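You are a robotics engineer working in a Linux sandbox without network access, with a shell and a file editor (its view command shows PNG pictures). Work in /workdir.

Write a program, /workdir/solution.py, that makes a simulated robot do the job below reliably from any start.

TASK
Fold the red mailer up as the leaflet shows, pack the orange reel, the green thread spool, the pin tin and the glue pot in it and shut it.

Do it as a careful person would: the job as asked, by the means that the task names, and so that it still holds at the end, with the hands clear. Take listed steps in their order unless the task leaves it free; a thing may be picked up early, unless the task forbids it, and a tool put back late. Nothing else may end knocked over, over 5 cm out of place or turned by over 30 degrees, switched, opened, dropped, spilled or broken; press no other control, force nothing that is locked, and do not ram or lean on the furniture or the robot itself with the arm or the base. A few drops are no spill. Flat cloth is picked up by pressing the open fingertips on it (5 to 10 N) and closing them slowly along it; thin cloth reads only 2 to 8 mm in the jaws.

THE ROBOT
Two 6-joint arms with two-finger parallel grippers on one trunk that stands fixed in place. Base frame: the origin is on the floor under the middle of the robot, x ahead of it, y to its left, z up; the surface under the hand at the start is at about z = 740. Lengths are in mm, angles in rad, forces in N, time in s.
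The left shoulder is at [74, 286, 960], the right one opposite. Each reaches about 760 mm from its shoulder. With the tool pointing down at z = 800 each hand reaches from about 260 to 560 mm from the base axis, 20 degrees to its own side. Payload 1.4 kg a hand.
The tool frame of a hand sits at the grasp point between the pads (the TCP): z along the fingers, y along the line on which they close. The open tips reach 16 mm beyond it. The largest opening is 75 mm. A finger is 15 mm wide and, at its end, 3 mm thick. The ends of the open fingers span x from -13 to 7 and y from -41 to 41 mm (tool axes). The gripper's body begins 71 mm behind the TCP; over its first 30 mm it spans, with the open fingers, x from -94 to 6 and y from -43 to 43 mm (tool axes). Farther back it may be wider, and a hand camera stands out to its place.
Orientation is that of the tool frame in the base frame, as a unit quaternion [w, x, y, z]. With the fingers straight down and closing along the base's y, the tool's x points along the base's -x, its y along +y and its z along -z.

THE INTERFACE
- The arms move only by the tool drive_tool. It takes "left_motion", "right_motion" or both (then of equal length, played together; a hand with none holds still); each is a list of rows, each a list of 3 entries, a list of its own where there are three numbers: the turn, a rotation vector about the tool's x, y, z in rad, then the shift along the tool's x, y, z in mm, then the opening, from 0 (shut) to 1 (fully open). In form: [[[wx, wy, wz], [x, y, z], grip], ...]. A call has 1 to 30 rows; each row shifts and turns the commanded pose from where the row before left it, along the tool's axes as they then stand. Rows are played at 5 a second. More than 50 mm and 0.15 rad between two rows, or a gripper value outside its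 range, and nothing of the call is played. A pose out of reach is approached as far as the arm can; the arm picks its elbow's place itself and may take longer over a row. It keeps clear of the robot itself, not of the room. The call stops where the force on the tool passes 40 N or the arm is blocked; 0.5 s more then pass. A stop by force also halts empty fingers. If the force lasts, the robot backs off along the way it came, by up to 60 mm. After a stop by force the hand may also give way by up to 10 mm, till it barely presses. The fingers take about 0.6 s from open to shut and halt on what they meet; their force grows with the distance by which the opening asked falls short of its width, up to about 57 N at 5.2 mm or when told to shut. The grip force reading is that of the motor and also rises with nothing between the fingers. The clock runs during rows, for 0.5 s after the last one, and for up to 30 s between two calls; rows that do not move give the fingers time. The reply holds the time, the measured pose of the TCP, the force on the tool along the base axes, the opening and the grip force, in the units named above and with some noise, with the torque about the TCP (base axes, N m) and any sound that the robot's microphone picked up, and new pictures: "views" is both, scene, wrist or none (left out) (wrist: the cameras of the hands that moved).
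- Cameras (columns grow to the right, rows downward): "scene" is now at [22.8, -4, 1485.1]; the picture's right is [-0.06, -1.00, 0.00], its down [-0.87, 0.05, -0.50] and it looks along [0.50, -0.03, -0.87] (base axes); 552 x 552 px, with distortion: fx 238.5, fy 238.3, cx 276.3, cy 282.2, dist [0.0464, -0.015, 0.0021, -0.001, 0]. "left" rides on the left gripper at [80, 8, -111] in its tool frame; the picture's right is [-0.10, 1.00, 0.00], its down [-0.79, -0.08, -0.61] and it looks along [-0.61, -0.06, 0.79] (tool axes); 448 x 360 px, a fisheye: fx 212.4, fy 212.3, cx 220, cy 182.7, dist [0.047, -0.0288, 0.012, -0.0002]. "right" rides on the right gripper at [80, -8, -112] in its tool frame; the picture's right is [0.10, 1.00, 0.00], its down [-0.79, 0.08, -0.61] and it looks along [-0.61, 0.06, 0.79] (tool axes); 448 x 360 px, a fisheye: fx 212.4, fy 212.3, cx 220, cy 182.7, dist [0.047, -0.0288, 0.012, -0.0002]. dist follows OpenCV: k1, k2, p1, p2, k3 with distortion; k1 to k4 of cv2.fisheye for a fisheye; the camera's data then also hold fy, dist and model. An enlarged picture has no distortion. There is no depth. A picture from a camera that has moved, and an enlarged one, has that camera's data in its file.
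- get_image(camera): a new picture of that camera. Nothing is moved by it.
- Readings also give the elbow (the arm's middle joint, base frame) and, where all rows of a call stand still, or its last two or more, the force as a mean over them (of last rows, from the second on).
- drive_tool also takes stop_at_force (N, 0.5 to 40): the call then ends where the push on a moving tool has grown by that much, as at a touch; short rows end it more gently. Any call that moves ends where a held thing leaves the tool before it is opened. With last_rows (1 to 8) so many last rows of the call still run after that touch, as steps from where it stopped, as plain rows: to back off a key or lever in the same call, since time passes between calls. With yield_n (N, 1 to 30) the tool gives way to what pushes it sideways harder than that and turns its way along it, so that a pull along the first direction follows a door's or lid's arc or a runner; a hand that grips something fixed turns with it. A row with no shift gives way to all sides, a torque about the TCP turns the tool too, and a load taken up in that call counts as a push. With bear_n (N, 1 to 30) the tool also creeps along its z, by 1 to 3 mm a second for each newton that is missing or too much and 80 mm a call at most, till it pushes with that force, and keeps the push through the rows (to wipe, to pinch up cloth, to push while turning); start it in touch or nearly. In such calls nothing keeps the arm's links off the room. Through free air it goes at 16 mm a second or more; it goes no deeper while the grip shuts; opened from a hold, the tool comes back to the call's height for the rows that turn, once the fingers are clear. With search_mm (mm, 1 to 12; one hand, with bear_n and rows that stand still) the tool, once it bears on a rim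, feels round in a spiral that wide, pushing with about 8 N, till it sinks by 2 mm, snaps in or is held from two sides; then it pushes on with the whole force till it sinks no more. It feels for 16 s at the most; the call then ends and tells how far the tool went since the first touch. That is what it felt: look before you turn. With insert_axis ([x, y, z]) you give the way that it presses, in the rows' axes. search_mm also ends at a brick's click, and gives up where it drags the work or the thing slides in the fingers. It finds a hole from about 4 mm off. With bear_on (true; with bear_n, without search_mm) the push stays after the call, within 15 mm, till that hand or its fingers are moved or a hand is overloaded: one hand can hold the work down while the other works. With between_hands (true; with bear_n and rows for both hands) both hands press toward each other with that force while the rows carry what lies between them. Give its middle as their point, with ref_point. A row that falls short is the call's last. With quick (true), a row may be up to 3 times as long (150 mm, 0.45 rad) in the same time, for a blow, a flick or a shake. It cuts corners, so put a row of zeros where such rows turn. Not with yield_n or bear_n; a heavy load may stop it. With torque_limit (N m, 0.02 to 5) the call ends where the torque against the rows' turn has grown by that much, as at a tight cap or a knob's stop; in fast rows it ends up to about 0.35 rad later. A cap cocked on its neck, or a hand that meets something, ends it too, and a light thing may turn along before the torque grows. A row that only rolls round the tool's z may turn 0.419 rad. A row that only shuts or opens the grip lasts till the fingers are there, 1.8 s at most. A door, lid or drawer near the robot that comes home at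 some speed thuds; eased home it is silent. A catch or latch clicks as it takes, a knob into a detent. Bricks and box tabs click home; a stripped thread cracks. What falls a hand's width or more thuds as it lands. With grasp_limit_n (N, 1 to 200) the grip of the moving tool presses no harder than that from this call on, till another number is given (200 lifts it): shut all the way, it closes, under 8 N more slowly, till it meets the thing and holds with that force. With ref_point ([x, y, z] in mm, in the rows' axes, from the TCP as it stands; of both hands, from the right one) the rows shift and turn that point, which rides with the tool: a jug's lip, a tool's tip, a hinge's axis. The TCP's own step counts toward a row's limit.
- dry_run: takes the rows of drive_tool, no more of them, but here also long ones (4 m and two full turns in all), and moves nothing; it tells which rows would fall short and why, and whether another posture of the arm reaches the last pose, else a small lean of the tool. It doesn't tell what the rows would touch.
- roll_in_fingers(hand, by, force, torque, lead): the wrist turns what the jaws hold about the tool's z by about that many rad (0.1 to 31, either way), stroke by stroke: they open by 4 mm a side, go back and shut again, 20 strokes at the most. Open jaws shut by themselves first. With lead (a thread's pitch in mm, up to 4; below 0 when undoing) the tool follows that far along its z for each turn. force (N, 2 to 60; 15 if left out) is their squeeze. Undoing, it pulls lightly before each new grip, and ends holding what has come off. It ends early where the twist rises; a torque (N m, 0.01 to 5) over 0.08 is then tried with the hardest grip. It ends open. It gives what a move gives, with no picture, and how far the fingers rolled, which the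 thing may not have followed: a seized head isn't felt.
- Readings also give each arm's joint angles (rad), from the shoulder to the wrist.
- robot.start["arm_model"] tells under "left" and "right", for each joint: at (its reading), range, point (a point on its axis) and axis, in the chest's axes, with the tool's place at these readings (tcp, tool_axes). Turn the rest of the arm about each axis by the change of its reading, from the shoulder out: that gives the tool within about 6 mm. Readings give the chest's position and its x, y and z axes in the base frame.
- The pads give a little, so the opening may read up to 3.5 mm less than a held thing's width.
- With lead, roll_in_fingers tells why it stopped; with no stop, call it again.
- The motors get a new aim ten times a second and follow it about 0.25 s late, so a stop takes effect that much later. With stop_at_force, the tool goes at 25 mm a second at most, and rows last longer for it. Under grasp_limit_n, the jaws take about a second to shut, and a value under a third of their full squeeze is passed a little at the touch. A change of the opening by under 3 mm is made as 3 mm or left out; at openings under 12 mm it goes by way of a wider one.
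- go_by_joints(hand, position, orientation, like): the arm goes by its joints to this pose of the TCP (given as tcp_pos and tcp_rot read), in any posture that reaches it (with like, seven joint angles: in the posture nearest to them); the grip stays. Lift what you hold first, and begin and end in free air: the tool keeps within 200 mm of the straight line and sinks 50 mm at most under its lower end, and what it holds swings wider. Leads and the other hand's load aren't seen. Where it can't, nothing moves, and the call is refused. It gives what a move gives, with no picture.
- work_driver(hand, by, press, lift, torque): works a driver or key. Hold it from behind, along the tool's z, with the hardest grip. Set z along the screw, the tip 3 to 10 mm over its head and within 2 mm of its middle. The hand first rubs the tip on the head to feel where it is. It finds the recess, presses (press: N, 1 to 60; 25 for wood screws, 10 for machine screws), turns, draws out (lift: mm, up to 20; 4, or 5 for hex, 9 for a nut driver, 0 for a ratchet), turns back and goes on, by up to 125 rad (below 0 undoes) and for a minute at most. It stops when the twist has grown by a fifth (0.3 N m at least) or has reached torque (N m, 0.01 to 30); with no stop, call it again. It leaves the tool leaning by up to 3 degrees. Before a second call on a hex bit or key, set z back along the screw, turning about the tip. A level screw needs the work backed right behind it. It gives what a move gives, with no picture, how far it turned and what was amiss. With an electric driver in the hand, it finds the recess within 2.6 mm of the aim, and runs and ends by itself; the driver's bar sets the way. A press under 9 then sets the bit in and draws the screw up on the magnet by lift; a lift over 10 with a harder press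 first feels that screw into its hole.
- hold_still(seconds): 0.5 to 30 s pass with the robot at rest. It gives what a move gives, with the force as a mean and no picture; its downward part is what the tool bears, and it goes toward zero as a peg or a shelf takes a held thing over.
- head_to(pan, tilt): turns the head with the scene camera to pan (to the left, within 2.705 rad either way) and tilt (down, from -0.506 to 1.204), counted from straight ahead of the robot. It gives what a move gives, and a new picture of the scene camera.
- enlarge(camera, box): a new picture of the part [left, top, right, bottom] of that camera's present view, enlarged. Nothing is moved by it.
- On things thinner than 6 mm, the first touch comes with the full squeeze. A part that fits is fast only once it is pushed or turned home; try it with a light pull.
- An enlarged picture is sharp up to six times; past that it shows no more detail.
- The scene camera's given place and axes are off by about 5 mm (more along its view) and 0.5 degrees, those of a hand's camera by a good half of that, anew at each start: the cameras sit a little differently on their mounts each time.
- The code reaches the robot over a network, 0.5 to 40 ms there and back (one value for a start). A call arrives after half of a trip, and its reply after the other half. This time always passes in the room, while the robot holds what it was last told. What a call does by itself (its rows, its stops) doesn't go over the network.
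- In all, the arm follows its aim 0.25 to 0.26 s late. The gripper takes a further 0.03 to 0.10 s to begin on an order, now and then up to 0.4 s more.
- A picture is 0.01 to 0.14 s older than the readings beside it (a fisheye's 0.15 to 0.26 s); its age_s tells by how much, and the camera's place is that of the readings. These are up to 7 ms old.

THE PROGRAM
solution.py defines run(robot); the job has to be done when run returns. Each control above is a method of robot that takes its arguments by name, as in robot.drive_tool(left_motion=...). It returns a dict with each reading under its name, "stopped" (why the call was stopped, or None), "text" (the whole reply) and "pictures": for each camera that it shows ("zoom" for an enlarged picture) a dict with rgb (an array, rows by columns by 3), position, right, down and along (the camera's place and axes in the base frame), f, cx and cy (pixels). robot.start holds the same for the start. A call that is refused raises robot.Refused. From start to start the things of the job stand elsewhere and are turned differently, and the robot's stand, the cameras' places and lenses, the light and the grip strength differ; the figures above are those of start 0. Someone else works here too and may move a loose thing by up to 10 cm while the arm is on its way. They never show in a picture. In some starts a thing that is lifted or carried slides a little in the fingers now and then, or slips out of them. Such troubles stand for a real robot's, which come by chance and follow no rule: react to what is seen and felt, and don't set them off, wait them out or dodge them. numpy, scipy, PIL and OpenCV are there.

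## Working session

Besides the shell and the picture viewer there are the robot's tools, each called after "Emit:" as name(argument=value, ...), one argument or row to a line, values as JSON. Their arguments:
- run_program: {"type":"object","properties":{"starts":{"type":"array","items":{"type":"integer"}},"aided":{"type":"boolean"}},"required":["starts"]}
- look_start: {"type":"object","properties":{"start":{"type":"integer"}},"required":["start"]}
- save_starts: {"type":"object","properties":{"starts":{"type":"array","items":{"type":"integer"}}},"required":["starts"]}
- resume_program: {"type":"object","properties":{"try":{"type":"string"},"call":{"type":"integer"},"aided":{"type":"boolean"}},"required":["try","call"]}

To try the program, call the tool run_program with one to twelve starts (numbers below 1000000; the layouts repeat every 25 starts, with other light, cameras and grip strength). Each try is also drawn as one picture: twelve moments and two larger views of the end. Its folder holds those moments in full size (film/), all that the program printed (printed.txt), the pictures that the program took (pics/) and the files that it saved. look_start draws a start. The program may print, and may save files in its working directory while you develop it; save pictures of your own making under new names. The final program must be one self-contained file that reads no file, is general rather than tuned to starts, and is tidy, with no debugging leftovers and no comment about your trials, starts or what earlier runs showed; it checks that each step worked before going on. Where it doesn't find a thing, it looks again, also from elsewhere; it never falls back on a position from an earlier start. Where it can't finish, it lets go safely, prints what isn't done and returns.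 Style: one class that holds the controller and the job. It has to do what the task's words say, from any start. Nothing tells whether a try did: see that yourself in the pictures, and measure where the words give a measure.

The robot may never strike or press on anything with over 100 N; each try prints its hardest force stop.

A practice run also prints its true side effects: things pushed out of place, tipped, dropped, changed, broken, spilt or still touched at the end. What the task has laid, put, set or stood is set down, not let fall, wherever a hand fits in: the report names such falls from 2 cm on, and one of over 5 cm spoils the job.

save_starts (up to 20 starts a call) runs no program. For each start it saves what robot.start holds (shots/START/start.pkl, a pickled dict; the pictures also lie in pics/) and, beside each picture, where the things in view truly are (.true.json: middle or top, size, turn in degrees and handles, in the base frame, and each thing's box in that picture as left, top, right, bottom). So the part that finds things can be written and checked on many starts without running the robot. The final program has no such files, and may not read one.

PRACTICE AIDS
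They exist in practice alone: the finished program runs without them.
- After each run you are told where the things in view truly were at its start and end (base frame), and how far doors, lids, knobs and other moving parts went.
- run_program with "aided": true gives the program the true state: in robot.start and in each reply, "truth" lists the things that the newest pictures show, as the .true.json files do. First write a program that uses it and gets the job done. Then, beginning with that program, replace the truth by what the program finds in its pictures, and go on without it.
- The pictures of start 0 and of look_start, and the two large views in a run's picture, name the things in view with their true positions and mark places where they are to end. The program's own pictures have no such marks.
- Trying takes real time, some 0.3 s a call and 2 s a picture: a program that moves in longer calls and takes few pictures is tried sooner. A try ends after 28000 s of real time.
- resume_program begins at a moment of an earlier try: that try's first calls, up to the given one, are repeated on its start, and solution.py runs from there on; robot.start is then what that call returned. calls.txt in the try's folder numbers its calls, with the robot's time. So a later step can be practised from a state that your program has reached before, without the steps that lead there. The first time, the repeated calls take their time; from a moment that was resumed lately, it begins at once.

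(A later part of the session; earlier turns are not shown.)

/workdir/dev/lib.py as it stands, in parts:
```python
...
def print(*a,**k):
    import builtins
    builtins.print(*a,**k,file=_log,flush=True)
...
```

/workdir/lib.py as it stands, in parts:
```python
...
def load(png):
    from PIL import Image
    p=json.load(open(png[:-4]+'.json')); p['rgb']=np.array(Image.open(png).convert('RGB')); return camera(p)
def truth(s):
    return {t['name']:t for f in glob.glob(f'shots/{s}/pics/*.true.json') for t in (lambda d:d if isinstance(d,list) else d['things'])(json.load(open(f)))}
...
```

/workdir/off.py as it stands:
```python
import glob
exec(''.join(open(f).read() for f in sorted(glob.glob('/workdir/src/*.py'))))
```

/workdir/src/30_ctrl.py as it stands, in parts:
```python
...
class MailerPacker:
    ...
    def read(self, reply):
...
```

```bash
cd /workdir && cat src/70_items.py src/80_shut.py src/99_run.py
```

```text
    # ---------------------------------------------------------------- finding, picking up and setting aside the items

    def map_table(self):
        """Note where the table has room to set a thing down, and where its near edge is."""
        view = self.overview()
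        grid = table_grid((480, 0), (400, 750), 5)
        top = laid_on(grid, view, view.table | view.card)
        top = cv2.morphologyEx(top, cv2.MORPH_CLOSE, cv2.getStructuringElement(cv2.MORPH_ELLIPSE, (19, 19)))
        self.room = grid[5 * cv2.distanceTransform(top, cv2.DIST_L2, 5) > 50]
        self.table_edge = np.median(self.room[:, 0][np.unique(self.room[:, 1], return_index=True)[1]]) - 50
        self.log('table edge', self.table_edge, 'y', self.room[:, 1].min(), self.room[:, 1].max())  #DBG

    def spot(self, item, view, middle, half, least=0.5):
        """Note an item's place if the view shows it in this area."""
        score, place, yaw = spot_item(view, item, middle, half, max(half) / 200 + 0.4)
        t = self.truth.get(item.name)  #DBG
        self.log('spot', item.name, round(score, 2), place if t is None or place is None else (place[:2], 'err', (place - t['centre'])[:2], (yaw - t['yaw'] + 90) % 180 - 90 if item.size[0] > item.size[1] else ''))  #DBG
        if score > least:
            item.place, item.yaw = place, yaw
            item.hand = item.hand or ('left' if place[1] > self.pose[1] else 'right')
        return score > least

    def find_item(self, item):
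        """Look for an item from the head: where it last was, then all over the table."""
        side = SIDE[item.hand] if item.hand else 1
        areas = [((500, y * side), (320, 240)) for y in (330, -330, 0, 620, -620)]
        for middle, half in areas if item.place is None else [(item.place[:2], (130, 130))] + areas:
            view = self.close_up(table_grid(middle, half, 20).reshape(-1, 3), 5)
            if self.spot(item, view, middle, half):
                return
        raise Setback(f'the {item.name} is not to be seen')

    @staticmethod
    def at_item(place, grip, opening=OPEN, up=0.0):
        """The waypoint of a grip on an item that stands at this place."""
        return stop(spin(grip.heading) @ [grip.past, 0, 0] + [*place[:2], TABLE + 8 + up],
                    pointing(grip.heading, grip.tilt), opening)

    def ease_of(self, item, place, grip):
        """How well a grip at a place suits the arm and keeps clear of the other things; below 0 it won't do."""
        goal = self.at_item(place, grip)
        margin = min(self.posture(item.hand, pose)[1] for pose in (goal, self.drawn_back(goal, 60)))
        parts = goal.point + np.array([[0, 42, -5], [0, -42, -5], [86, 0, -135]]) @ goal.tool.T
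        things = [(other.place, other.size[0] / 2, other.size[2]) for other in self.items
                  if other is not item and other.place is not None]
        things.append((self.at([0, 0, 0]), 105, 0.7 * self.folds['front']))
        gaps = [np.hypot(np.maximum(np.linalg.norm((parts - centre)[:, :2], axis=1) - radius, 0),
                         np.maximum(parts[:, 2] - TABLE - height, 0)) - [6, 6, 24] for centre, radius, height in things]
        return min(100 * margin - 4, np.min(gaps[:-1] if self.folds['front'] < 45 else gaps, initial=25))

    def grips_on(self, item, packing):
        """The grips on an item that will do, best first. To be packed it needs a given one."""
        oblong = item.size[0] > item.size[1]
        turns = range(90, 450, 180 if packing else 90) if oblong else range(0, 360, 15)
        outward = np.degrees(np.arctan2(item.place[1] - 300 * SIDE[item.hand], item.place[0] - 60))
        grips = [SimpleNamespace(heading=wrap(item.yaw + turned), turned=turned, tilt=tilt,
                                 past=item.past if packing else 4, width=item.size[turned % 180 != 90])
                 for turned in turns for tilt in ([item.tilt] if packing else (5, 15, 24, 30, 35, 40, 44))]
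        for grip in grips:
            grip.ease = self.ease_of(item, item.place, grip)
        return sorted((grip for grip in grips if grip.ease > 0),
                      key=lambda grip: abs(grip.tilt - 28) / 4 + abs(wrap(grip.heading - outward)) / 12 - grip.ease)

    def draw_in(self, item):
        """Drag an item that is out of reach of a grip nearer, under shut fingertips."""
        inward = ([60, 300 * SIDE[item.hand], 0] - item.place) * [1, 1, 0]
        inward /= np.linalg.norm(inward)
        top = item.place + 11 * inward + [0, 0, item.size[2] / 2]
        start = self.reaching(item.hand, top, 30, opening=0, push=(0, 0, -5))
        self.land(check=False, **{item.hand: start})
        self.where(item.hand, 'drag')  #DBG
        self.move(6, **{item.hand: [self.altered(start, by * inward, push=3 * inward + start.push) for by in (10, 110)]})
        self.where(item.hand, 'drag')  #DBG

    def pick(self, item, grip):
        """Close in on an item, check from the hand that it is still there, and take it."""
        hand = item.hand
        self.swing(rest=0, **{hand: self.drawn_back(self.at_item(item.place, grip, up=50), 60)})
        self.move(rest=2, **{hand: self.drawn_back(self.at_item(item.place, grip), 35)})
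        score, place, _ = spot_item(self.hand_view(hand), item, item.place[:2], (70, 70), 1)
        self.log('hand sees', round(score, 2), place is not None and spin(grip.heading).T @ (place - item.place))  #DBG
        if score < 0.4 or np.abs(spin(grip.heading).T @ (place - item.place) / [20, 11, 1]).max() > 1:
            raise Setback(f'the {item.name} is no longer where it was')
        self.follow(hand, [self.at_item(item.place, grip, up=up) for up in (26, 10, 0)], 8)
        self.where(hand, 'pick')  #DBG
        self.grip(hand, 0)
        self.log('width', self.arms[hand].width, self.reply[hand + '_gripper_force'])  #DBG
        if abs(self.arms[hand].width - grip.width + 1) > 7:
            raise Setback(f'the grip missed the {item.name}')
        self.load = SimpleNamespace(item=item, hand=hand, grip=grip, place=item.place)
        self.move(10, rest=0, **{hand: self.at_item(item.place, grip, 0, 36)})

    def let_go(self, hand, by=8):
        """Open the jaws round what they have set down, once it is sure that they still hold it."""
        item, self.load = self.load.item, None
        self.where(hand, 'set ' + str(self.truth.get(item.name, {}).get('centre')))  #DBG
        if self.arms[hand].width < min(item.size) - 6:
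            raise Setback(f'the {item.name} has slipped out of the fingers')
        self.grip(hand, min(self.arms[hand].width + by + 2, OPEN))

    def put_down(self, place, grip):
        """Set the held item down on the table."""
        item, hand = self.load.item, self.load.hand
        self.move(25, rest=0, **{hand: self.at_item(place, grip, 0, 36)})
        self.move(6, **{hand: self.at_item(place, grip, 0)})
        item.place = np.r_[place[:2], TABLE + item.size[2] / 2]
        self.let_go(hand, 30)

    def put_back(self):
        """Take the held item back to where it was picked up, unless it is lost."""
        hand = self.load.hand
        if self.arms[hand].width < min(self.load.item.size) - 6:
            self.load = None
            return
        if abs(self.fingertip(hand)[1] - self.pose[1]) < 150 and self.folds['front'] > 45:
            lifted = self.altered(self.arms[hand].goal, (-20, 0, TABLE + 95 - self.fingertip(hand)[2]), opening=0)
            self.move(12, rest=0, **{hand: [lifted, self.aside(hand, lifted)]})
        self.put_down(self.load.place, self.load.grip)

    def parking(self, item, grip, edge):
        """A free place beyond the lane's edge for an item, and how to hold it there to leave it ready for packing."""
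        spots = self.room[(SIDE[item.hand] * (self.room[:, 1] - edge) > 0) & (self.room[:, 0] > 380)]
        for other in self.items:
            if other is not item:
                spots = spots[np.linalg.norm((spots - other.place)[:, :2], axis=1) > 105]
        if len(spots) == 0:
            raise Setback(f'there is no room for the {item.name}')
        place = min(spots, key=lambda spot: np.hypot(spot[0] - 410, 2 * (spot[1] - edge)))
        oblong = item.size[0] > item.size[1]

        def merit(down):
            askew = abs(wrap(2 * (down.heading - grip.turned + 90))) / 8 if oblong else abs(down.heading) / 40
            return min(self.ease_of(item, place, down), 12) - askew

        return place, max((SimpleNamespace(**{**vars(grip), 'heading': heading}) for heading in range(-120, 121, 10)),
                          key=merit)

    def set_aside(self, item, lane):
        """Get an item out of the lane (least and most y) in which the mailer is folded, ready to be packed."""
        hand, side = item.hand, SIDE[item.hand]
        edge = lane[side > 0] + side * item.size[0] / 2
        for _ in range(5):
            self.find_item(item)
            if side * (item.place[1] - edge) > -12 and any(grip.ease > 8 for grip in self.grips_on(item, True)):
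                return
            grips = self.grips_on(item, False)
            if grips:
                place, down = self.parking(item, grips[0], edge)
                self.log('aside', item.name, vars(grips[0]), place, down.heading)  #DBG
                self.pick(item, grips[0])
                self.put_down(place, down)
            else:
                self.draw_in(item)
            self.rise(hand, by=60)
            self.stand_back(hand)
        raise Setback(f'the {item.name} cannot be set aside')

    def clear_lane(self):
        """Move the items out of the way of the blank on its way to where it is creased, and of the hands that fold it."""
        self.map_table()
        swept = np.vstack([face for pose in slide_way(self.pose, LID_RIGHT) for face in corners(pose, FLAT)])
        lane = min(-380, swept[:, 1].min() - 30), max(330, swept[:, 1].max() + 30)
        self.log('lane', lane)  #DBG
        for item in self.items:
            self.find_item(item)
        for item in sorted(self.items, key=lambda item: -abs(item.place[1])):
            self.set_aside(item, lane)

    # ---------------------------------------------------------------- packing

    def in_box(self, item, out, ahead, up=0.0, opening=0.0):
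        return self.beside(item.hand, out, CARD + 8 + up, item.tilt, opening, ahead=ahead, roll=0, veer=90)

    def gate(self, item, out, opening=0.0):
        """Waypoints from beside the box to over its front wall, in front of the wings."""
        return [self.in_box(item, 190, -40, 36, opening), self.in_box(item, 160, -40, 78, opening),
                self.in_box(item, out, -40, 78, opening)]

    def lower_in(self, item, out, ahead, up=0.0, opening=0.0):
        """Waypoints from over the front wall down into the box."""
        return [self.in_box(item, out, max(ahead - 34, item.past + item.size[1] / 2 - 47), 66, opening),
                self.in_box(item, out, ahead, up, opening)]

    def leave_box(self, item, out, ahead):
        hand, opening = item.hand, self.arms[item.hand].goal.opening
        self.move(12, rest=0, **{hand: self.lower_in(item, out, ahead, 0, opening)[0]})
        self.move(rest=0, **{hand: self.gate(item, out, opening)[:0:-1]})
        self.stand_back(hand)

    def inside(self, item):
        """Where an item is (out, ahead) from the box's middle."""
        ahead, left, _ = spin((self.pose[2] + 45) % 90 - 45).T @ (item.place - self.at([0, 0, 0]))
        return SIDE[item.hand] * left, ahead

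    def set_in(self, item):
        """Take an item from the table and set it down in the box."""
        hand, (out, ahead) = item.hand, np.add(item.entry, [0, item.past])
        grip = self.grips_on(item, True)[0]
        self.log('pack', item.name, vars(grip))  #DBG
        self.pick(item, grip)
        self.move(25, **{hand: self.gate(item, out)[0]})
        self.make_sure()
        self.move(20, rest=0, **{hand: self.gate(item, out)[1:]})
        self.move(8, rest=0, **{hand: self.lower_in(item, out, ahead, 5)})
        self.where(hand, 'entry' + self.told())  #DBG
        out, ahead = np.add(item.spot, [0, item.past])
        self.move(5, **{hand: [self.in_box(item, out, ahead, 5), self.in_box(item, out, ahead, -1)]})
        self.peek()  #DBG
        item.place = self.in_box(item, *item.spot).point
        self.let_go(hand)
        self.leave_box(item, out, ahead)

    def shove(self, item):
        """Push an item sideways over the box's floor to where it is stowed."""
        hand, (out, ahead) = item.hand, self.inside(item)
        way, ahead = np.sign(item.stowed - out), np.clip(ahead, -16, 24) + 5
        reach = item.size[0] / 2 + 0.2 * item.size[2]
        start, end = out - way * (reach + 9), item.stowed - way * reach
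        self.swing(rest=0, **{hand: self.gate(item, start)[1]})
        self.move(rest=0, **{hand: self.gate(item, start)[2]})
        self.move(10, rest=0, **{hand: self.lower_in(item, start, ahead)})
        self.follow(hand, [self.in_box(item, out, ahead) for out in np.linspace(start, end, 3)], 4)
        self.where(hand, 'shoved' + self.told()); self.peek()  #DBG
        self.move(6, rest=0, **{hand: self.in_box(item, end - 6 * way, ahead)})
        self.leave_box(item, end - 6 * way, ahead)

    def pack(self, item):
        """Get an item to its place in the box."""
        for _ in range(5):
            self.carry()
            if not self.spot(item, self.view, self.pose[:2], (60, 95), 0.2):
                self.set_aside(item, (-200, 200))
                self.set_in(item)
            elif abs(self.inside(item)[0] - item.stowed) > 7:
                self.shove(item)
            else:
                return
        raise Setback(f'the {item.name} does not come to its place in the box')

    # ---------------------------------------------------------------- shutting

    def on_cover(self, panel, lid, flap, distance):
        """A point (ahead, up) of the lid's or the flap's outer face, that far past their crease; its inward normal."""
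        axes, origin = panel_frames([0, 0, 0], {**self.folds, 'back': 90, 'lid': lid, 'flap': flap})[panel]
        return (axes @ [0, 225.2 + distance, -2] + origin - [0, 0, TABLE])[1:], axes[1:, 2]

    def at_cover(self, point, tilt, opening, push, finger=-1, out=0):
        """A waypoint for the right hand's lower (-1) or upper (1) fingertip, coming from the front."""
        return self.beside('right', out, point[1], tilt, opening, finger, ahead=point[0], roll=-90, veer=62,
                           forward=push[0], lift=push[1])

    def backstop(self, out=0, ahead=64, force=0.0):
        """A waypoint for the left hand behind the back wall."""
        return self.beside('left', out, 40, 57 - out / 8, ahead=ahead, veer=-10, forward=-force)

    def tuck_flap(self):
        """Fold the flap and swing the lid down with one fingertip, till the flap is in behind the front wall."""
        def on_edge(lid, flap, press=0.0, off=0.0):
            tilt = 80 - max(lid, ajar)
            cos, sin = np.cos(np.radians(tilt + 3)), np.sin(np.radians(tilt + 3))
            point = self.on_cover('flap', max(lid, ajar), flap, 52.8)[0] + [13 * sin - off * cos, 13 * cos + off * sin - 1.6]
            return self.at_cover(point, tilt, 62, [press * cos, -press * sin])

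        def on_face(lid, flap, opening=62, drive=0.0):
            point, normal = self.on_cover('flap', max(lid, ajar), flap, 37)
            return self.at_cover(point, 81 - 1.04 * max(lid, ajar), opening,
                                 (3.8 + drive / 3) * normal + drive * normal[::-1] * [1, -1])

        def astride(lid, flap):
            (lower, inward), (upper, down) = self.on_cover('flap', lid, flap, 37), self.on_cover('lid', lid, flap, -22)
            level, rise = (upper - lower) * [1.13, 1]
            return self.at_cover(lower, np.degrees(np.arctan2(rise, level)), np.hypot(level, rise),
                                 4.6 * inward + 2.6 * down)

        self.swing(rest=0, left=self.backstop(90, 90))
        self.move(rest=0, left=self.backstop(0, 85))
        self.follow('left', [self.backstop(0, ahead) for ahead in (72, 67, 64)])
        self.where('left', 'stop' + self.told())  #DBG
        ajar, flap = min(self.folds['lid'] + self.folds['back'] - 90, 46), self.folds['flap']
        self.swing(rest=0, right=self.aside('right', on_edge(ajar, flap, off=40)))
        self.move(rest=0, right=on_edge(ajar, flap, off=40))
        self.follow('right', [on_edge(ajar, flap, off=14), on_edge(ajar, flap, off=8)])
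        self.move(4, right=[on_edge(ajar, flap + 2, 2)] + [on_edge(lid, fold, 3.5) for lid, fold in
                                                           ((0, 42), (1, 58), (3, 76)) if fold > flap + 5])
        self.where('right', 'edge' + self.told())  #DBG
        lead, shift = np.zeros(3), np.zeros(3)
        for goal in ([on_face(lid, 82) for lid in (10, 22, 34)]
                     + [on_face(43, 86), on_face(44, 100, 56, 0.8), on_face(44, 114, 47, 1.6)]
                     + [astride(51, 115), astride(58, 114), astride(64, 112), astride(71, 108)]):
            force = max(0, goal.push[0] - 1.2)
            self.move(5, right=self.altered(goal, lead + shift, push=goal.push), left=self.backstop(force=force))
            shift = np.maximum(self.fingertip('left') - self.backstop().point, 0) * [1, 0, 0]
            lead = np.clip(lead + 0.5 * (goal.point + shift - self.fingertip('right', goal.finger)), -12, 12)
            self.where('right', f'{goal.opening:.0f}' + self.told())  #DBG
        self.peek()  #DBG

    def press_lid(self):
        """Swing the lower finger clear of the front wall and press the lid home under the upper one."""
        def on_lid(lid, press):
            point, normal = self.on_cover('lid', lid, 90, -22)
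            return self.at_cover(point, 36, 64, press * normal, 1, -12)

        self.move(4, right=on_lid(72, 3), left=self.altered(self.arms['left'].goal, (4, 0, 0)))
        self.where('right', self.told())  #DBG
        self.move(3, right=[on_lid(80, 3.5), on_lid(88, 4), on_lid(90, 9)])
        self.where('right', self.told())  #DBG
        self.move(4, rest=0, right=[on_lid(90, 0), self.altered(on_lid(90, 0), (-5, 0, 25))])
        self.move(15, rest=0, right=self.altered(on_lid(90, 0), (-10, -200, 90)),
                  left=[self.backstop(0, 85), self.backstop(110, 90)])
        self.stand_back()

    def shut(self):
        """Shut the lid, with its wings inside the side walls and its flap inside the front wall."""
        if self.folds['lid'] < 20:
            self.carry()
            self.survey({'lid': 10, 'flap': 20})
        self.tuck_flap()
        self.press_lid()
        self.folds.update(lid=90, flap=90)

    def is_shut(self):
        """Look from above and from the side how far the lid and its flap are folded."""
        self.survey({'lid': 50})
        pose = self.pose
        self.swing(rest=2, right=self.beside('right', 160, 95, 45, OPEN, ahead=45, veer=0))
        self.fit_mailer(self.hand_view('right'), {'lid': 50, 'flap': 45})
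        self.pose = pose
        self.stand_back('right')
        return self.folds['lid'] > 84

    # ---------------------------------------------------------------- the job

    def achieve(self, act, check):
        """Take a step till it has worked, standing back after each setback. A step without a check checks itself."""
        for _ in range(4):
            try:
                try:
                    act()
                    if not check:
                        return True
                except Setback as setback:
                    print('Setback:', setback)
                    self.log('== SETBACK', setback); self.peek('==')  #DBG
                    self.retreat()
                if check and check():
                    return True
                self.log('== failed', self.told())  #DBG
            except Setback as setback:
                print('Setback:', setback)
                self.log('== SETBACK2', setback)  #DBG
                self.retreat()
            if globals().get('ONCE') or any(12 < self.folds['outer', s] < 85 for s in (1, -1)): break  #DBG
        return False

    def steps(self):
        """The steps of the job: what each does, how, and how it is checked."""
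        steps = [('finding the mailer', self.calibrate, None),
                 ('making room for it', self.clear_lane, None),
                 ('creasing the tuck flap', self.lift_flap, self.flap_is_up),
                 ('raising the front and back walls', self.raise_walls, self.walls_are_up)]
        for what, act, check in (('turning in the {} ears', self.turn_ears, self.ears_are_in),
                                 ('rolling the {} side', self.roll_side, self.side_stands),
                                 ('folding the {} wing', self.turn_wing, self.wing_is_in)):
            steps += [(what.format(hand), partial(act, hand), partial(check, hand)) for hand in HANDS[::-1]]
        steps += [(f'packing the {item.name}', partial(self.pack, item), None) for item in self.items]
        return steps + [('shutting the lid', self.shut, self.is_shut)]

    def run(self):
        steps = self.steps()
        names = 'cal lane flap walls ears1 ears side1 sides wing1 wings tin reel pot spool shut'.split()  #DBG
        for index, (_, act, check) in enumerate(steps):
            if hasattr(self, 'stage') and index <= names.index(self.stage): continue  #DBG
            if not self.achieve(act, check):
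                print('Not done:', ', '.join(step[0] for step in steps[index:]))
                return
            self.stage = names[index]; self.log('==', self.stage, self.told()); self.checkpoint(self.stage)  #DBG
            if self.stage == globals().get('LAST'): return  #DBG
        print('The mailer is folded, packed and shut.')


def run(robot):
    if 'STATE' in globals(): j = MailerPacker(robot); j.restore(); return j.run()  #DBG
    MailerPacker(robot).run()
```

```bash
cd /workdir && cat S.sh L.sh; cat ed.py; cat dry.py; for s in 0 2 5 11 13 16 18; do echo "--- $s"; grep -h "pry" runs/074_start$s/log.txt | cut -c1-150 | awk '{print $1,$2,$3,$4,$8,$9,$10,$11,$12}' | head -30; done
```

```text
#!/bin/bash
# ./S.sh [run prefix] [pattern] [width]: stage summary
p=${1:-$(ls /workdir/runs | sort | tail -1 | cut -c1-3)}
for r in /workdir/runs/$p*; do echo "=== $(basename $r)"; grep -E "${2:-^#[0-9]+ (==|!!|setback)}" $r/log.txt | sed 's/  */ /g; s/\[ /[/g; s/\.0\([],}) ]\)/\1/g; s/np.float64//g; s/array//g; s/ true//' | cut -c1-${3:-200}; cat $r/printed.txt | tail -8; done
#!/bin/bash
# ./L.sh [run prefix] [width]: log of the last (or the given) runs
p=${1:-$(ls /workdir/runs | sort | tail -1 | cut -c1-3)}
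for r in /workdir/runs/$p*; do echo "== $(basename $r)"; cat $r/log.txt | sed 's/  */ /g; s/\[ /[/g; s/\.0\([],}) ]\)/\1/g; s/np.float64//g' | cut -c1-${2:-260}; cat $r/printed.txt | tail -12; done
def sub(p,a,b,n=1):
    p=__import__('glob').glob(f'/workdir/src/{p}*')[0]
    s=open(p).read(); assert a in s,(p,a); open(p,'w').write(s.replace(a,b) if n==0 else s.replace(a,b,n))
def between(p,a,b,new):
    p=__import__('glob').glob(f'/workdir/src/{p}*')[0]
    s=open(p).read(); i=s.index(a); k=s.index(b,i) if b else len(s); open(p,'w').write(s[:i]+new+s[k:])
exec(open('/workdir/off.py').read())
import inspect
from scipy.spatial import cKDTree
def slab(sections, n=6):
    """sections: (z, x0, x1, y0, y1); surface samples"""
    pts=[]
    for a,b in zip(sections,sections[1:]):
        for t in np.linspace(0,1,int(abs(b[0]-a[0])/n)+2):
            z,x0,x1,y0,y1=np.array(a)+t*(np.array(b)-np.array(a))
            xs=np.linspace(x0,x1,int((x1-x0)/n)+2); ys=np.linspace(y0,y1,int(abs(y1-y0)/n)+2)
            pts+=[(x,y,z) for x in xs for y in (y0,y1)]+[(x,y,z) for y in ys for x in (x0,x1)]
    return np.array(pts)
FING=np.vstack([slab([(16,-3,7,0,3),(0,-13,7,0,6),(-30,-45,7,0,10),(-60,-85,6,0,8)]),slab([(0,-8,4,0,6),(-55,-30,4,0,36),(-70,-30,4,0,36)])])
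BODY=slab([(-71,-94,6,-43,43),(-101,-94,6,-43,43)],8)
CAM=np.vstack([slab([(-105,72,100,-20,20),(-135,72,100,-20,20)],8),np.linspace((-20,0,-125),(70,0,-115),12)])
def rod(a,b,r):
    d=(b-a)/np.linalg.norm(b-a); u=np.cross(d,[.3,.5,.81]); u/=np.linalg.norm(u); v=np.cross(d,u)
    t=np.linspace(0,2*np.pi,20,False)
    return (np.linspace(a,b,int(np.linalg.norm(b-a)/12)+2)[:,None]+r*(np.cos(t)[:,None]*u+np.sin(t)[:,None]*v)).reshape(-1,3)
def hull(hand,goal):
    q,m=joints_for(hand,tcp_of(goal),goal.tool); tcp,tool,P,A=chain(hand,q); tcp,tool=tcp_of(goal),goal.tool
    f=np.vstack([(FING+[0,goal.opening/2,0])*[1,s,1] for s in (1,-1)])
    W=lambda p:p@tool.T+tcp
    return m,q,{'finger':W(f[f[:,2]<-8]),'body':W(BODY),'cam':W(CAM),
      'wrist':np.vstack([rod(W(np.array([-44,0,-101.])),P[4],30),rod(P[4]-38*A[4]*SIDE[hand],P[4]+98*A[4]*SIDE[hand],33),rod(P[3]+20*A[4]*SIDE[hand],P[4]+70*A[4]*SIDE[hand],25),rod(P[3]-40*A[3],P[3]+40*A[3],34)]),'fore':rod(P[2],P[3],36)}
def gaps(pts,pose,folds):
    out={}
    for name,(axes,origin) in panel_frames(pose,folds).items():
        l=(pts-origin)@axes; o=cv2.convexHull(PANELS[name][2].astype('f4'))[:,0]; e=np.roll(o,-1,0)-o
        n=e[:,::-1]*[1,-1]/np.linalg.norm(e,axis=1,keepdims=True); n*=-np.sign(((o.mean(0)-o)*n).sum(1))[:,None]
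        d=np.maximum((l[:,:2]@n.T-(o*n).sum(1)).max(1),0)
        out[name]=np.hypot(d,np.maximum(np.abs(l[:,2]-1.5)-1.5,0)).min()
    out['table']=pts[:,2].min()-TABLE
    return out
def nm(k): return k if isinstance(k,str) else k[0]+'+-'[k[1]<0]
class Dry(MailerPacker):
    limit=8; skip=('floor',)
    def __init__(s,pose,**folds):
        s.reply={h+"_gripper_force":0 for h in HANDS}; s.calls=0; s.truth={}; s.heard=''; s.table_edge=300
        s.arms={h:SimpleNamespace(model=SimpleNamespace(seat=np.eye(3),shift=np.zeros(3)),goal=s.parked(h),width=3,adrift=False,force=np.zeros(3)) for h in HANDS}
        s.pose=np.array(pose,float); s.folds=dict(FLAT)
        for k in s.folds:
            n=(k if isinstance(k,str) else k[0]).split()[-1]
            if n in folds: s.folds[k]=folds[n]
    def log(s,*a): pass
    def told(s,*a): return ''
    def survey(s,*a,**k): return True
    def peek(s,*a): pass
    def where(s,*a): pass
    def checkpoint(s,*a): pass
    def call(s,*a,**k): return {'text':''}
    def fingertip(s,h,finger=0):
        g=s.arms[h].goal; return tcp_of(g)+g.tool@[0,finger*g.opening/2,TIP]
    def polar(s,*a,**k): return 45,58
    def check(s,h,g,worst):
        m,q,parts=hull(h,g)
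        if m<worst.get(h[0]+'m',(9,))[0]: worst[h[0]+'m']=(m,int(np.minimum(q-JOINT_MIN,JOINT_MAX-q).argmin())+1)
        for p,pts in parts.items():
            for k,d in gaps(pts,s.pose,s.folds).items():
                if d<(s.limit if not s.swinging else 22) and k not in s.skip: key=f'{h[0]}.{p}/{nm(k)}'; worst[key]=min(worst.get(key,99),round(d))
        return np.vstack(list(parts.values()))
    def play(s,paths,rest=1,**o):
        worst={}; s.swinging=inspect.stack()[1].function=='swing'
        for goals in zip(*paths.values()):
            for h,g in zip(paths,goals): s.arms[h].goal=g
            P={h:s.check(h,s.arms[h].goal,worst if h in paths else {}) for h in HANDS}
            d=cKDTree(P['left']).query(P['right'],distance_upper_bound=30)[0].min()
            if d<25: worst['arms']=min(worst.get('arms',99),round(d))
        fr=[f for f in inspect.stack()[1:] if f.function not in ('move','swing','play','land','rise','stand_back','follow')][0]
        ms={k:f'{v[0]:.2f}(j{v[1]})' for k,v in worst.items() if k in('lm','rm') and v[0]<0.1}
        rest={k:v for k,v in worst.items() if k not in('lm','rm')}
        if ms or rest: print(fr.function,fr.lineno,inspect.stack()[1].function,ms or '',str(rest).replace("'",''))
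        return True
import itertools
def search(j,hand,states,grid,skip=(),top=6,need=0.15):
    """states(**p) yields (goal, folds-update); prints the best parameter sets by least clearance"""
    res=[]
    for vals in itertools.product(*grid.values()):
        p=dict(zip(grid,vals)); S=list(states(**p)); m=min(joints_for(hand,tcp_of(g),g.tool)[1] for g,_ in S)
        if m<need: continue
        w=(99,'')
        for i,(g,f) in enumerate(S):
            parts=hull(hand,g)[2]; parts.pop('fore')
            for n,pts in parts.items():
                for k,d in gaps(pts,j.pose,{**j.folds,**f}).items():
                    if (n,k) not in skip and d<w[0]: w=(d,f'{n}/{nm(k)}@{i}')
            if len(res)>top and w[0]<res[top][0]: break
        res.append((round(float(w[0]),1),round(float(m),2),w[1],p)); res.sort(key=lambda r:-r[0])
    for r in res[:top]: print(r)

def overlay(png,items,out='/workdir/pics/m1.png',zoom=2):
    import json; from PIL import Image
    p=json.load(open(png[:-4]+'.json')); p['rgb']=np.array(Image.open(png).convert('RGB')); v=camera(p)
    im=cv2.resize((255*(p['rgb']/255)**.6).astype('u1'),None,fx=zoom,fy=zoom)
    for h,g in items:
        for c,pts in zip([(255,255,0),(0,255,0),(0,255,255),(255,0,255),(0,0,255)],hull(h,g)[2].values()):
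            for u in project(v,pts)[::2]*zoom: cv2.circle(im,tuple(u.astype(int).tolist()),1,c,-1)
    Image.fromarray(im).save(out)
--- 0
#172 pry 11 51.4| 180.0 t0 tfl=12 r [
#173 pry 121 39.4| 180.0 t0 tfl=4 r [
#180 pry 16 50.3| 180.0 t0 tfl=20 r [
#181 pry 63 37.7| 180.0 t0 tfl=68 r [
#188 pry 63 18.0| 180.0 t0 tfl=71 r [
#195 pry 58 15.6| 180.0 t0 tfl=69 r [
#219 pry 13 54.8| 180.0 t0 frw=12 l [
#220 pry 102 44.5| 180.0 t0 frw=4 l [
#227 pry 16 53.2| 180.0 t0 frw=20 l [
#228 pry 31 52.9| 180.0 t0 frw=34 l [
#229 pry 51 53.2| 180.0 t0 frw=52 l [
--- 2
#169 pry 9 50.1| 179.0 t0 tfl=9 r [
#170 pry 121 37.5| 179.0 t0 r [ 8.2
#177 pry 12 49.9| 179.0 t0 tfl=10 r [
#178 pry 22 50.0| 179.0 t0 tfl=19 r [
#179 pry 29 50.7| 179.0 t0 tfl=27 r [
#180 pry 38 50.4| 179.0 t0 tfl=35 r [
#181 pry 48 51.1| 179.0 t0 tfl=45 r [
#198 pry 11 53.9| 179.0 t0 frw=10 l [
#199 pry 20 54.2| 179.0 t0 frw=18 l [
#200 pry 105 48.5| 179.0 t0 frw=4 l [
#207 pry 15 52.5| 179.0 t0 frw=17 l [
#208 pry 33 52.7| 179.0 t0 frw=34 l [
#209 pry 68 44.3| 179.0 t0 frw=69 l [
--- 5
#138 pry 11 50.4| -180.0 t0 tfl=12 r [
#139 pry 37 37.0| -180.0 t0 tfl=4 r [
#140 pry 107 43.3| -180.0 t0 tfl=4 r [
#157 pry 15 48.6| -180.0 t0 tfl=18 r [
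#158 pry 31 48.3| -180.0 t0 tfl=34 r [
#159 pry 68 36.6| -180.0 t0 tfl=71 r [
#176 pry 14 53.5| -180.0 t0 frw=11 l [
#177 pry 21 54.5| -180.0 t0 frw=19 l [
#178 pry 101 49.0| -180.0 t0 frw=5 l [
#185 pry 16 52.0| -180.0 t0 frw=19 l [
#186 pry 35 52.2| -180.0 t0 frw=36 l [
#187 pry 77 44.3| -180.0 t0 frw=76 l [
--- 11
#205 pry 10 49.1| -177.0 t0 tfl=10 r [
#206 pry 18 49.1| -177.0 t0 tfl=17 r [
#207 pry 26 49.8| -177.0 t0 tfl=25 r [
#208 pry 36 49.4| -177.0 t0 tfl=35 r [
#209 pry 48 49.8| -177.0 t0 tfl=48 r [
#226 pry 13 54.5| -177.0 t0 frw=12 l [
#227 pry 108 51.4| -177.0 t0 frw=5 l [
#234 pry 19 52.5| -177.0 t0 frw=23 l [
#235 pry 74 43.4| -177.0 t0 frw=74 l [
#242 pry 73 31.4| -177.0 t0 frw=72 l [
#249 pry 73 32.3| -177.0 t0 frw=72 l [
--- 13
#151 pry 11 49.5| -180.0 t0 tfl=12 r [
#152 pry 22 49.9| -180.0 t0 tfl=22 r [
#153 pry 33 49.9| -180.0 t0 tfl=32 r [
#154 pry 46 51.0| -180.0 t0 tfl=46 r [
#171 pry 13 55.6| -180.0 t0 frw=12 l [
#172 pry 25 56.3| -180.0 t0 frw=25 l [
#173 pry 40 56.8| -180.0 t0 frw=39 l [
#174 pry 57 56.9| -180.0 t0 frw=58 l [
--- 16
#120 pry 13 48.7| -179.0 t0 tfl=12 r [
#121 pry 114 35.8| -179.0 t0 tfl=3 r [
#128 pry 15 48.5| -179.0 t0 tfl=17 r [
#129 pry 30 48.7| -179.0 t0 tfl=31 r [
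#130 pry 71 39.8| -179.0 t0 tfl=73 r [
#147 pry 14 53.0| -179.0 t0 frw=12 l [
#148 pry 27 53.9| -179.0 t0 frw=24 l [
#149 pry 101 50.0| -179.0 t0 frw=6 l [
#156 pry 20 51.1| -179.0 t0 frw=22 l [
#157 pry 47 48.4| -179.0 t0 frw=49 l [
--- 18
#154 pry 10 49.5| 179.0 t0 tfl=11 r [
#155 pry 23 49.5| 179.0 t0 tfl=24 r [
#156 pry 34 49.5| 179.0 t0 tfl=35 r [
#157 pry 46 49.5| 179.0 t0 tfl=46 r [
#174 pry 12 55.4| 179.0 t0 frw=11 l [
#175 pry 24 55.9| 179.0 t0 frw=23 l [
#176 pry 34 56.1| 179.0 t0 frw=33 l [
#177 pry 45 56.8| 179.0 t0 frw=44 l [
```

```bash
cd /workdir && cat off.py lib.py; python3 - <<'E'
exec(open('/workdir/lib.py').read())
for s in range(25):
    t=truth(s)
    t=t if isinstance(t,dict) else {x['name']:x for x in t}
    print(s,[(k,v.get('centre') or v.get('top'),v.get('size'),v.get('yaw'),v.get('tilt')) for k,v in t.items() if not any(w in k for w in ('mailer','reel','spool','tin','glue'))])
E
```

```text
import glob
exec(''.join(open(f).read() for f in sorted(glob.glob('/workdir/src/*.py'))))
import json,glob
def load(png):
    from PIL import Image
    p=json.load(open(png[:-4]+'.json')); p['rgb']=np.array(Image.open(png).convert('RGB')); return camera(p)
def truth(s):
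    return {t['name']:t for f in glob.glob(f'shots/{s}/pics/*.true.json') for t in (lambda d:d if isinstance(d,list) else d['things'])(json.load(open(f)))}
def shot(run, call):
    """picture of the last enlarge at or before call"""
    import os
    d=glob.glob(f'/workdir/runs/{run}*')[0]
    L=[l.split() for l in open(d+'/calls.txt')]
    L=[l for l in L if l and l[0].isdigit()]
    zs=sorted(glob.glob(d+'/pics/*_zoom.png'))
    en=[int(l[0]) for l in L if l[3]=='enlarge']
    en=en[len(en)-len(zs):]
    k=max(i for i,c in enumerate(en) if c<=call)
    return zs[k]
def ck(run,name):
    import pickle
    return pickle.load(open(glob.glob(f'/workdir/runs/{run}*/ck_{name}.pkl')[0],'rb'))
0 []
1 []
2 []
3 []
4 []
5 []
6 []
7 []
8 []
9 []
10 []
11 []
12 []
13 []
14 []
15 []
16 []
17 []
18 []
19 []
20 []
21 []
22 []
23 []
24 [('leaflet', [750.0, 379.0, 873.0], [420.0, 193.0, 265.0], -99.0, 0)]
```

```bash
cd /workdir && ls shots | tr '\n' ' '; ls shots/3 shots/3/pics; python3 -c "
import json
d=json.load(open('shots/3/pics/000_scene.true.json')); print(type(d)); print(json.dumps(d)[:1500])"; ls runs | tail -12; ls runs/074_start0 runs/074_start0/film
```

```text
0 1 10 11 12 13 14 15 16 17 18 19 2 20 21 22 23 24 3 4 5 6 7 8 9 shots/3:
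pics
start.pkl

shots/3/pics:
000_left.json
000_left.png
000_left.true.json
000_right.json
000_right.png
000_right.true.json
000_scene.json
000_scene.png
000_scene.true.json
<class 'dict'>
{"time_s": 0.0, "things": [{"name": "red mailer", "centre": [475.0, -125.0, 741.0], "size": [186.0, 113.0, 3.0], "yaw": 100.0, "tilt": 0, "foot_top_z": [740.0, 743.0], "box": [261, 234, 319, 274]}, {"name": "orange reel", "centre": [268.0, 217.0, 748.0], "size": [54.0, 54.0, 16.0], "yaw": -113.0, "tilt": 0, "foot_top_z": [740.0, 756.0], "box": [171, 321, 193, 342]}, {"name": "red mailer inside", "top": [471.0, -126.0, 743.0], "size": [142.0, 86.0], "yaw": 100.0}, {"name": "green thread spool", "centre": [360.0, 155.0, 753.0], "size": [34.0, 34.0, 26.0], "yaw": 135.0, "tilt": 0, "foot_top_z": [740.0, 766.0], "box": [195, 291, 209, 305]}, {"name": "pin tin", "centre": [254.0, -371.0, 748.0], "size": [56.0, 38.0, 17.0], "yaw": -78.0, "tilt": 0, "foot_top_z": [740.0, 757.0], "box": [369, 294, 392, 312]}, {"name": "glue pot", "centre": [365.0, -428.0, 753.0], "size": [44.0, 44.0, 26.0], "yaw": 30.0, "tilt": 0, "foot_top_z": [740.0, 766.0], "box": [377, 260, 394, 275]}, {"name": "red mailer right lid wing", "centre": [288.0, -53.0, 741.0], "handles": [[273.0, -35.0, 741.0]], "moves": "turns", "axis": [0.98, 0.17, 0.0], "pivot": [294.0, -74.0, 741.0], "now": 0.0, "shut_open": [90.0, 0.0], "box": [265, 293, 286, 323]}, {"name": "red mailer right back ear", "centre": [371.0, -27.0, 741.0], "handles": [[372.0, -7.0, 741.0]], "moves": "turns", "axis": [0.98, 0.17, 0.0], "pivot": [374.0, -52.0, 741.0], "now": 0.0, "shut_open": [90.0, 0.0], "box": [251, 279, 272, 294]}, {"name": "red mail
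071_start17
072_start17
073_start0
073_start18
074_start0
074_start11
074_start13
074_start16
074_start18
074_start2
074_start20
074_start5
runs/074_start0:
calls.txt
ck_cal.pkl
ck_ears1.pkl
ck_flap.pkl
ck_lane.pkl
ck_walls.pkl
film
film.png
log.txt
pics
printed.txt
solution.py

runs/074_start0/film:
00_0s.png
01_28s.png
02_60s.png
03_98s.png
04_142s.png
05_203s.png
06_258s.png
07_363s.png
08_508s.png
09_667s.png
10_743s.png
11_854s.png
```

```bash
cd /workdir && grep -l leaflet shots/*/pics/*.true.json | head -50; python3 - <<'E'
from PIL import Image
W=Image.new('RGB',(5*400,5*260))
for s in range(25):
    im=Image.open(f'/workdir/shots/{s}/pics/000_scene.png').crop((36,80,516,392)).resize((400,260))
    W.paste(im,(s%5*400,s//5*260))
W.save('/workdir/pics/m1.png')
E
```

```text
shots/24/pics/000_left.true.json
shots/24/pics/000_right.true.json
shots/24/pics/000_scene.true.json
```

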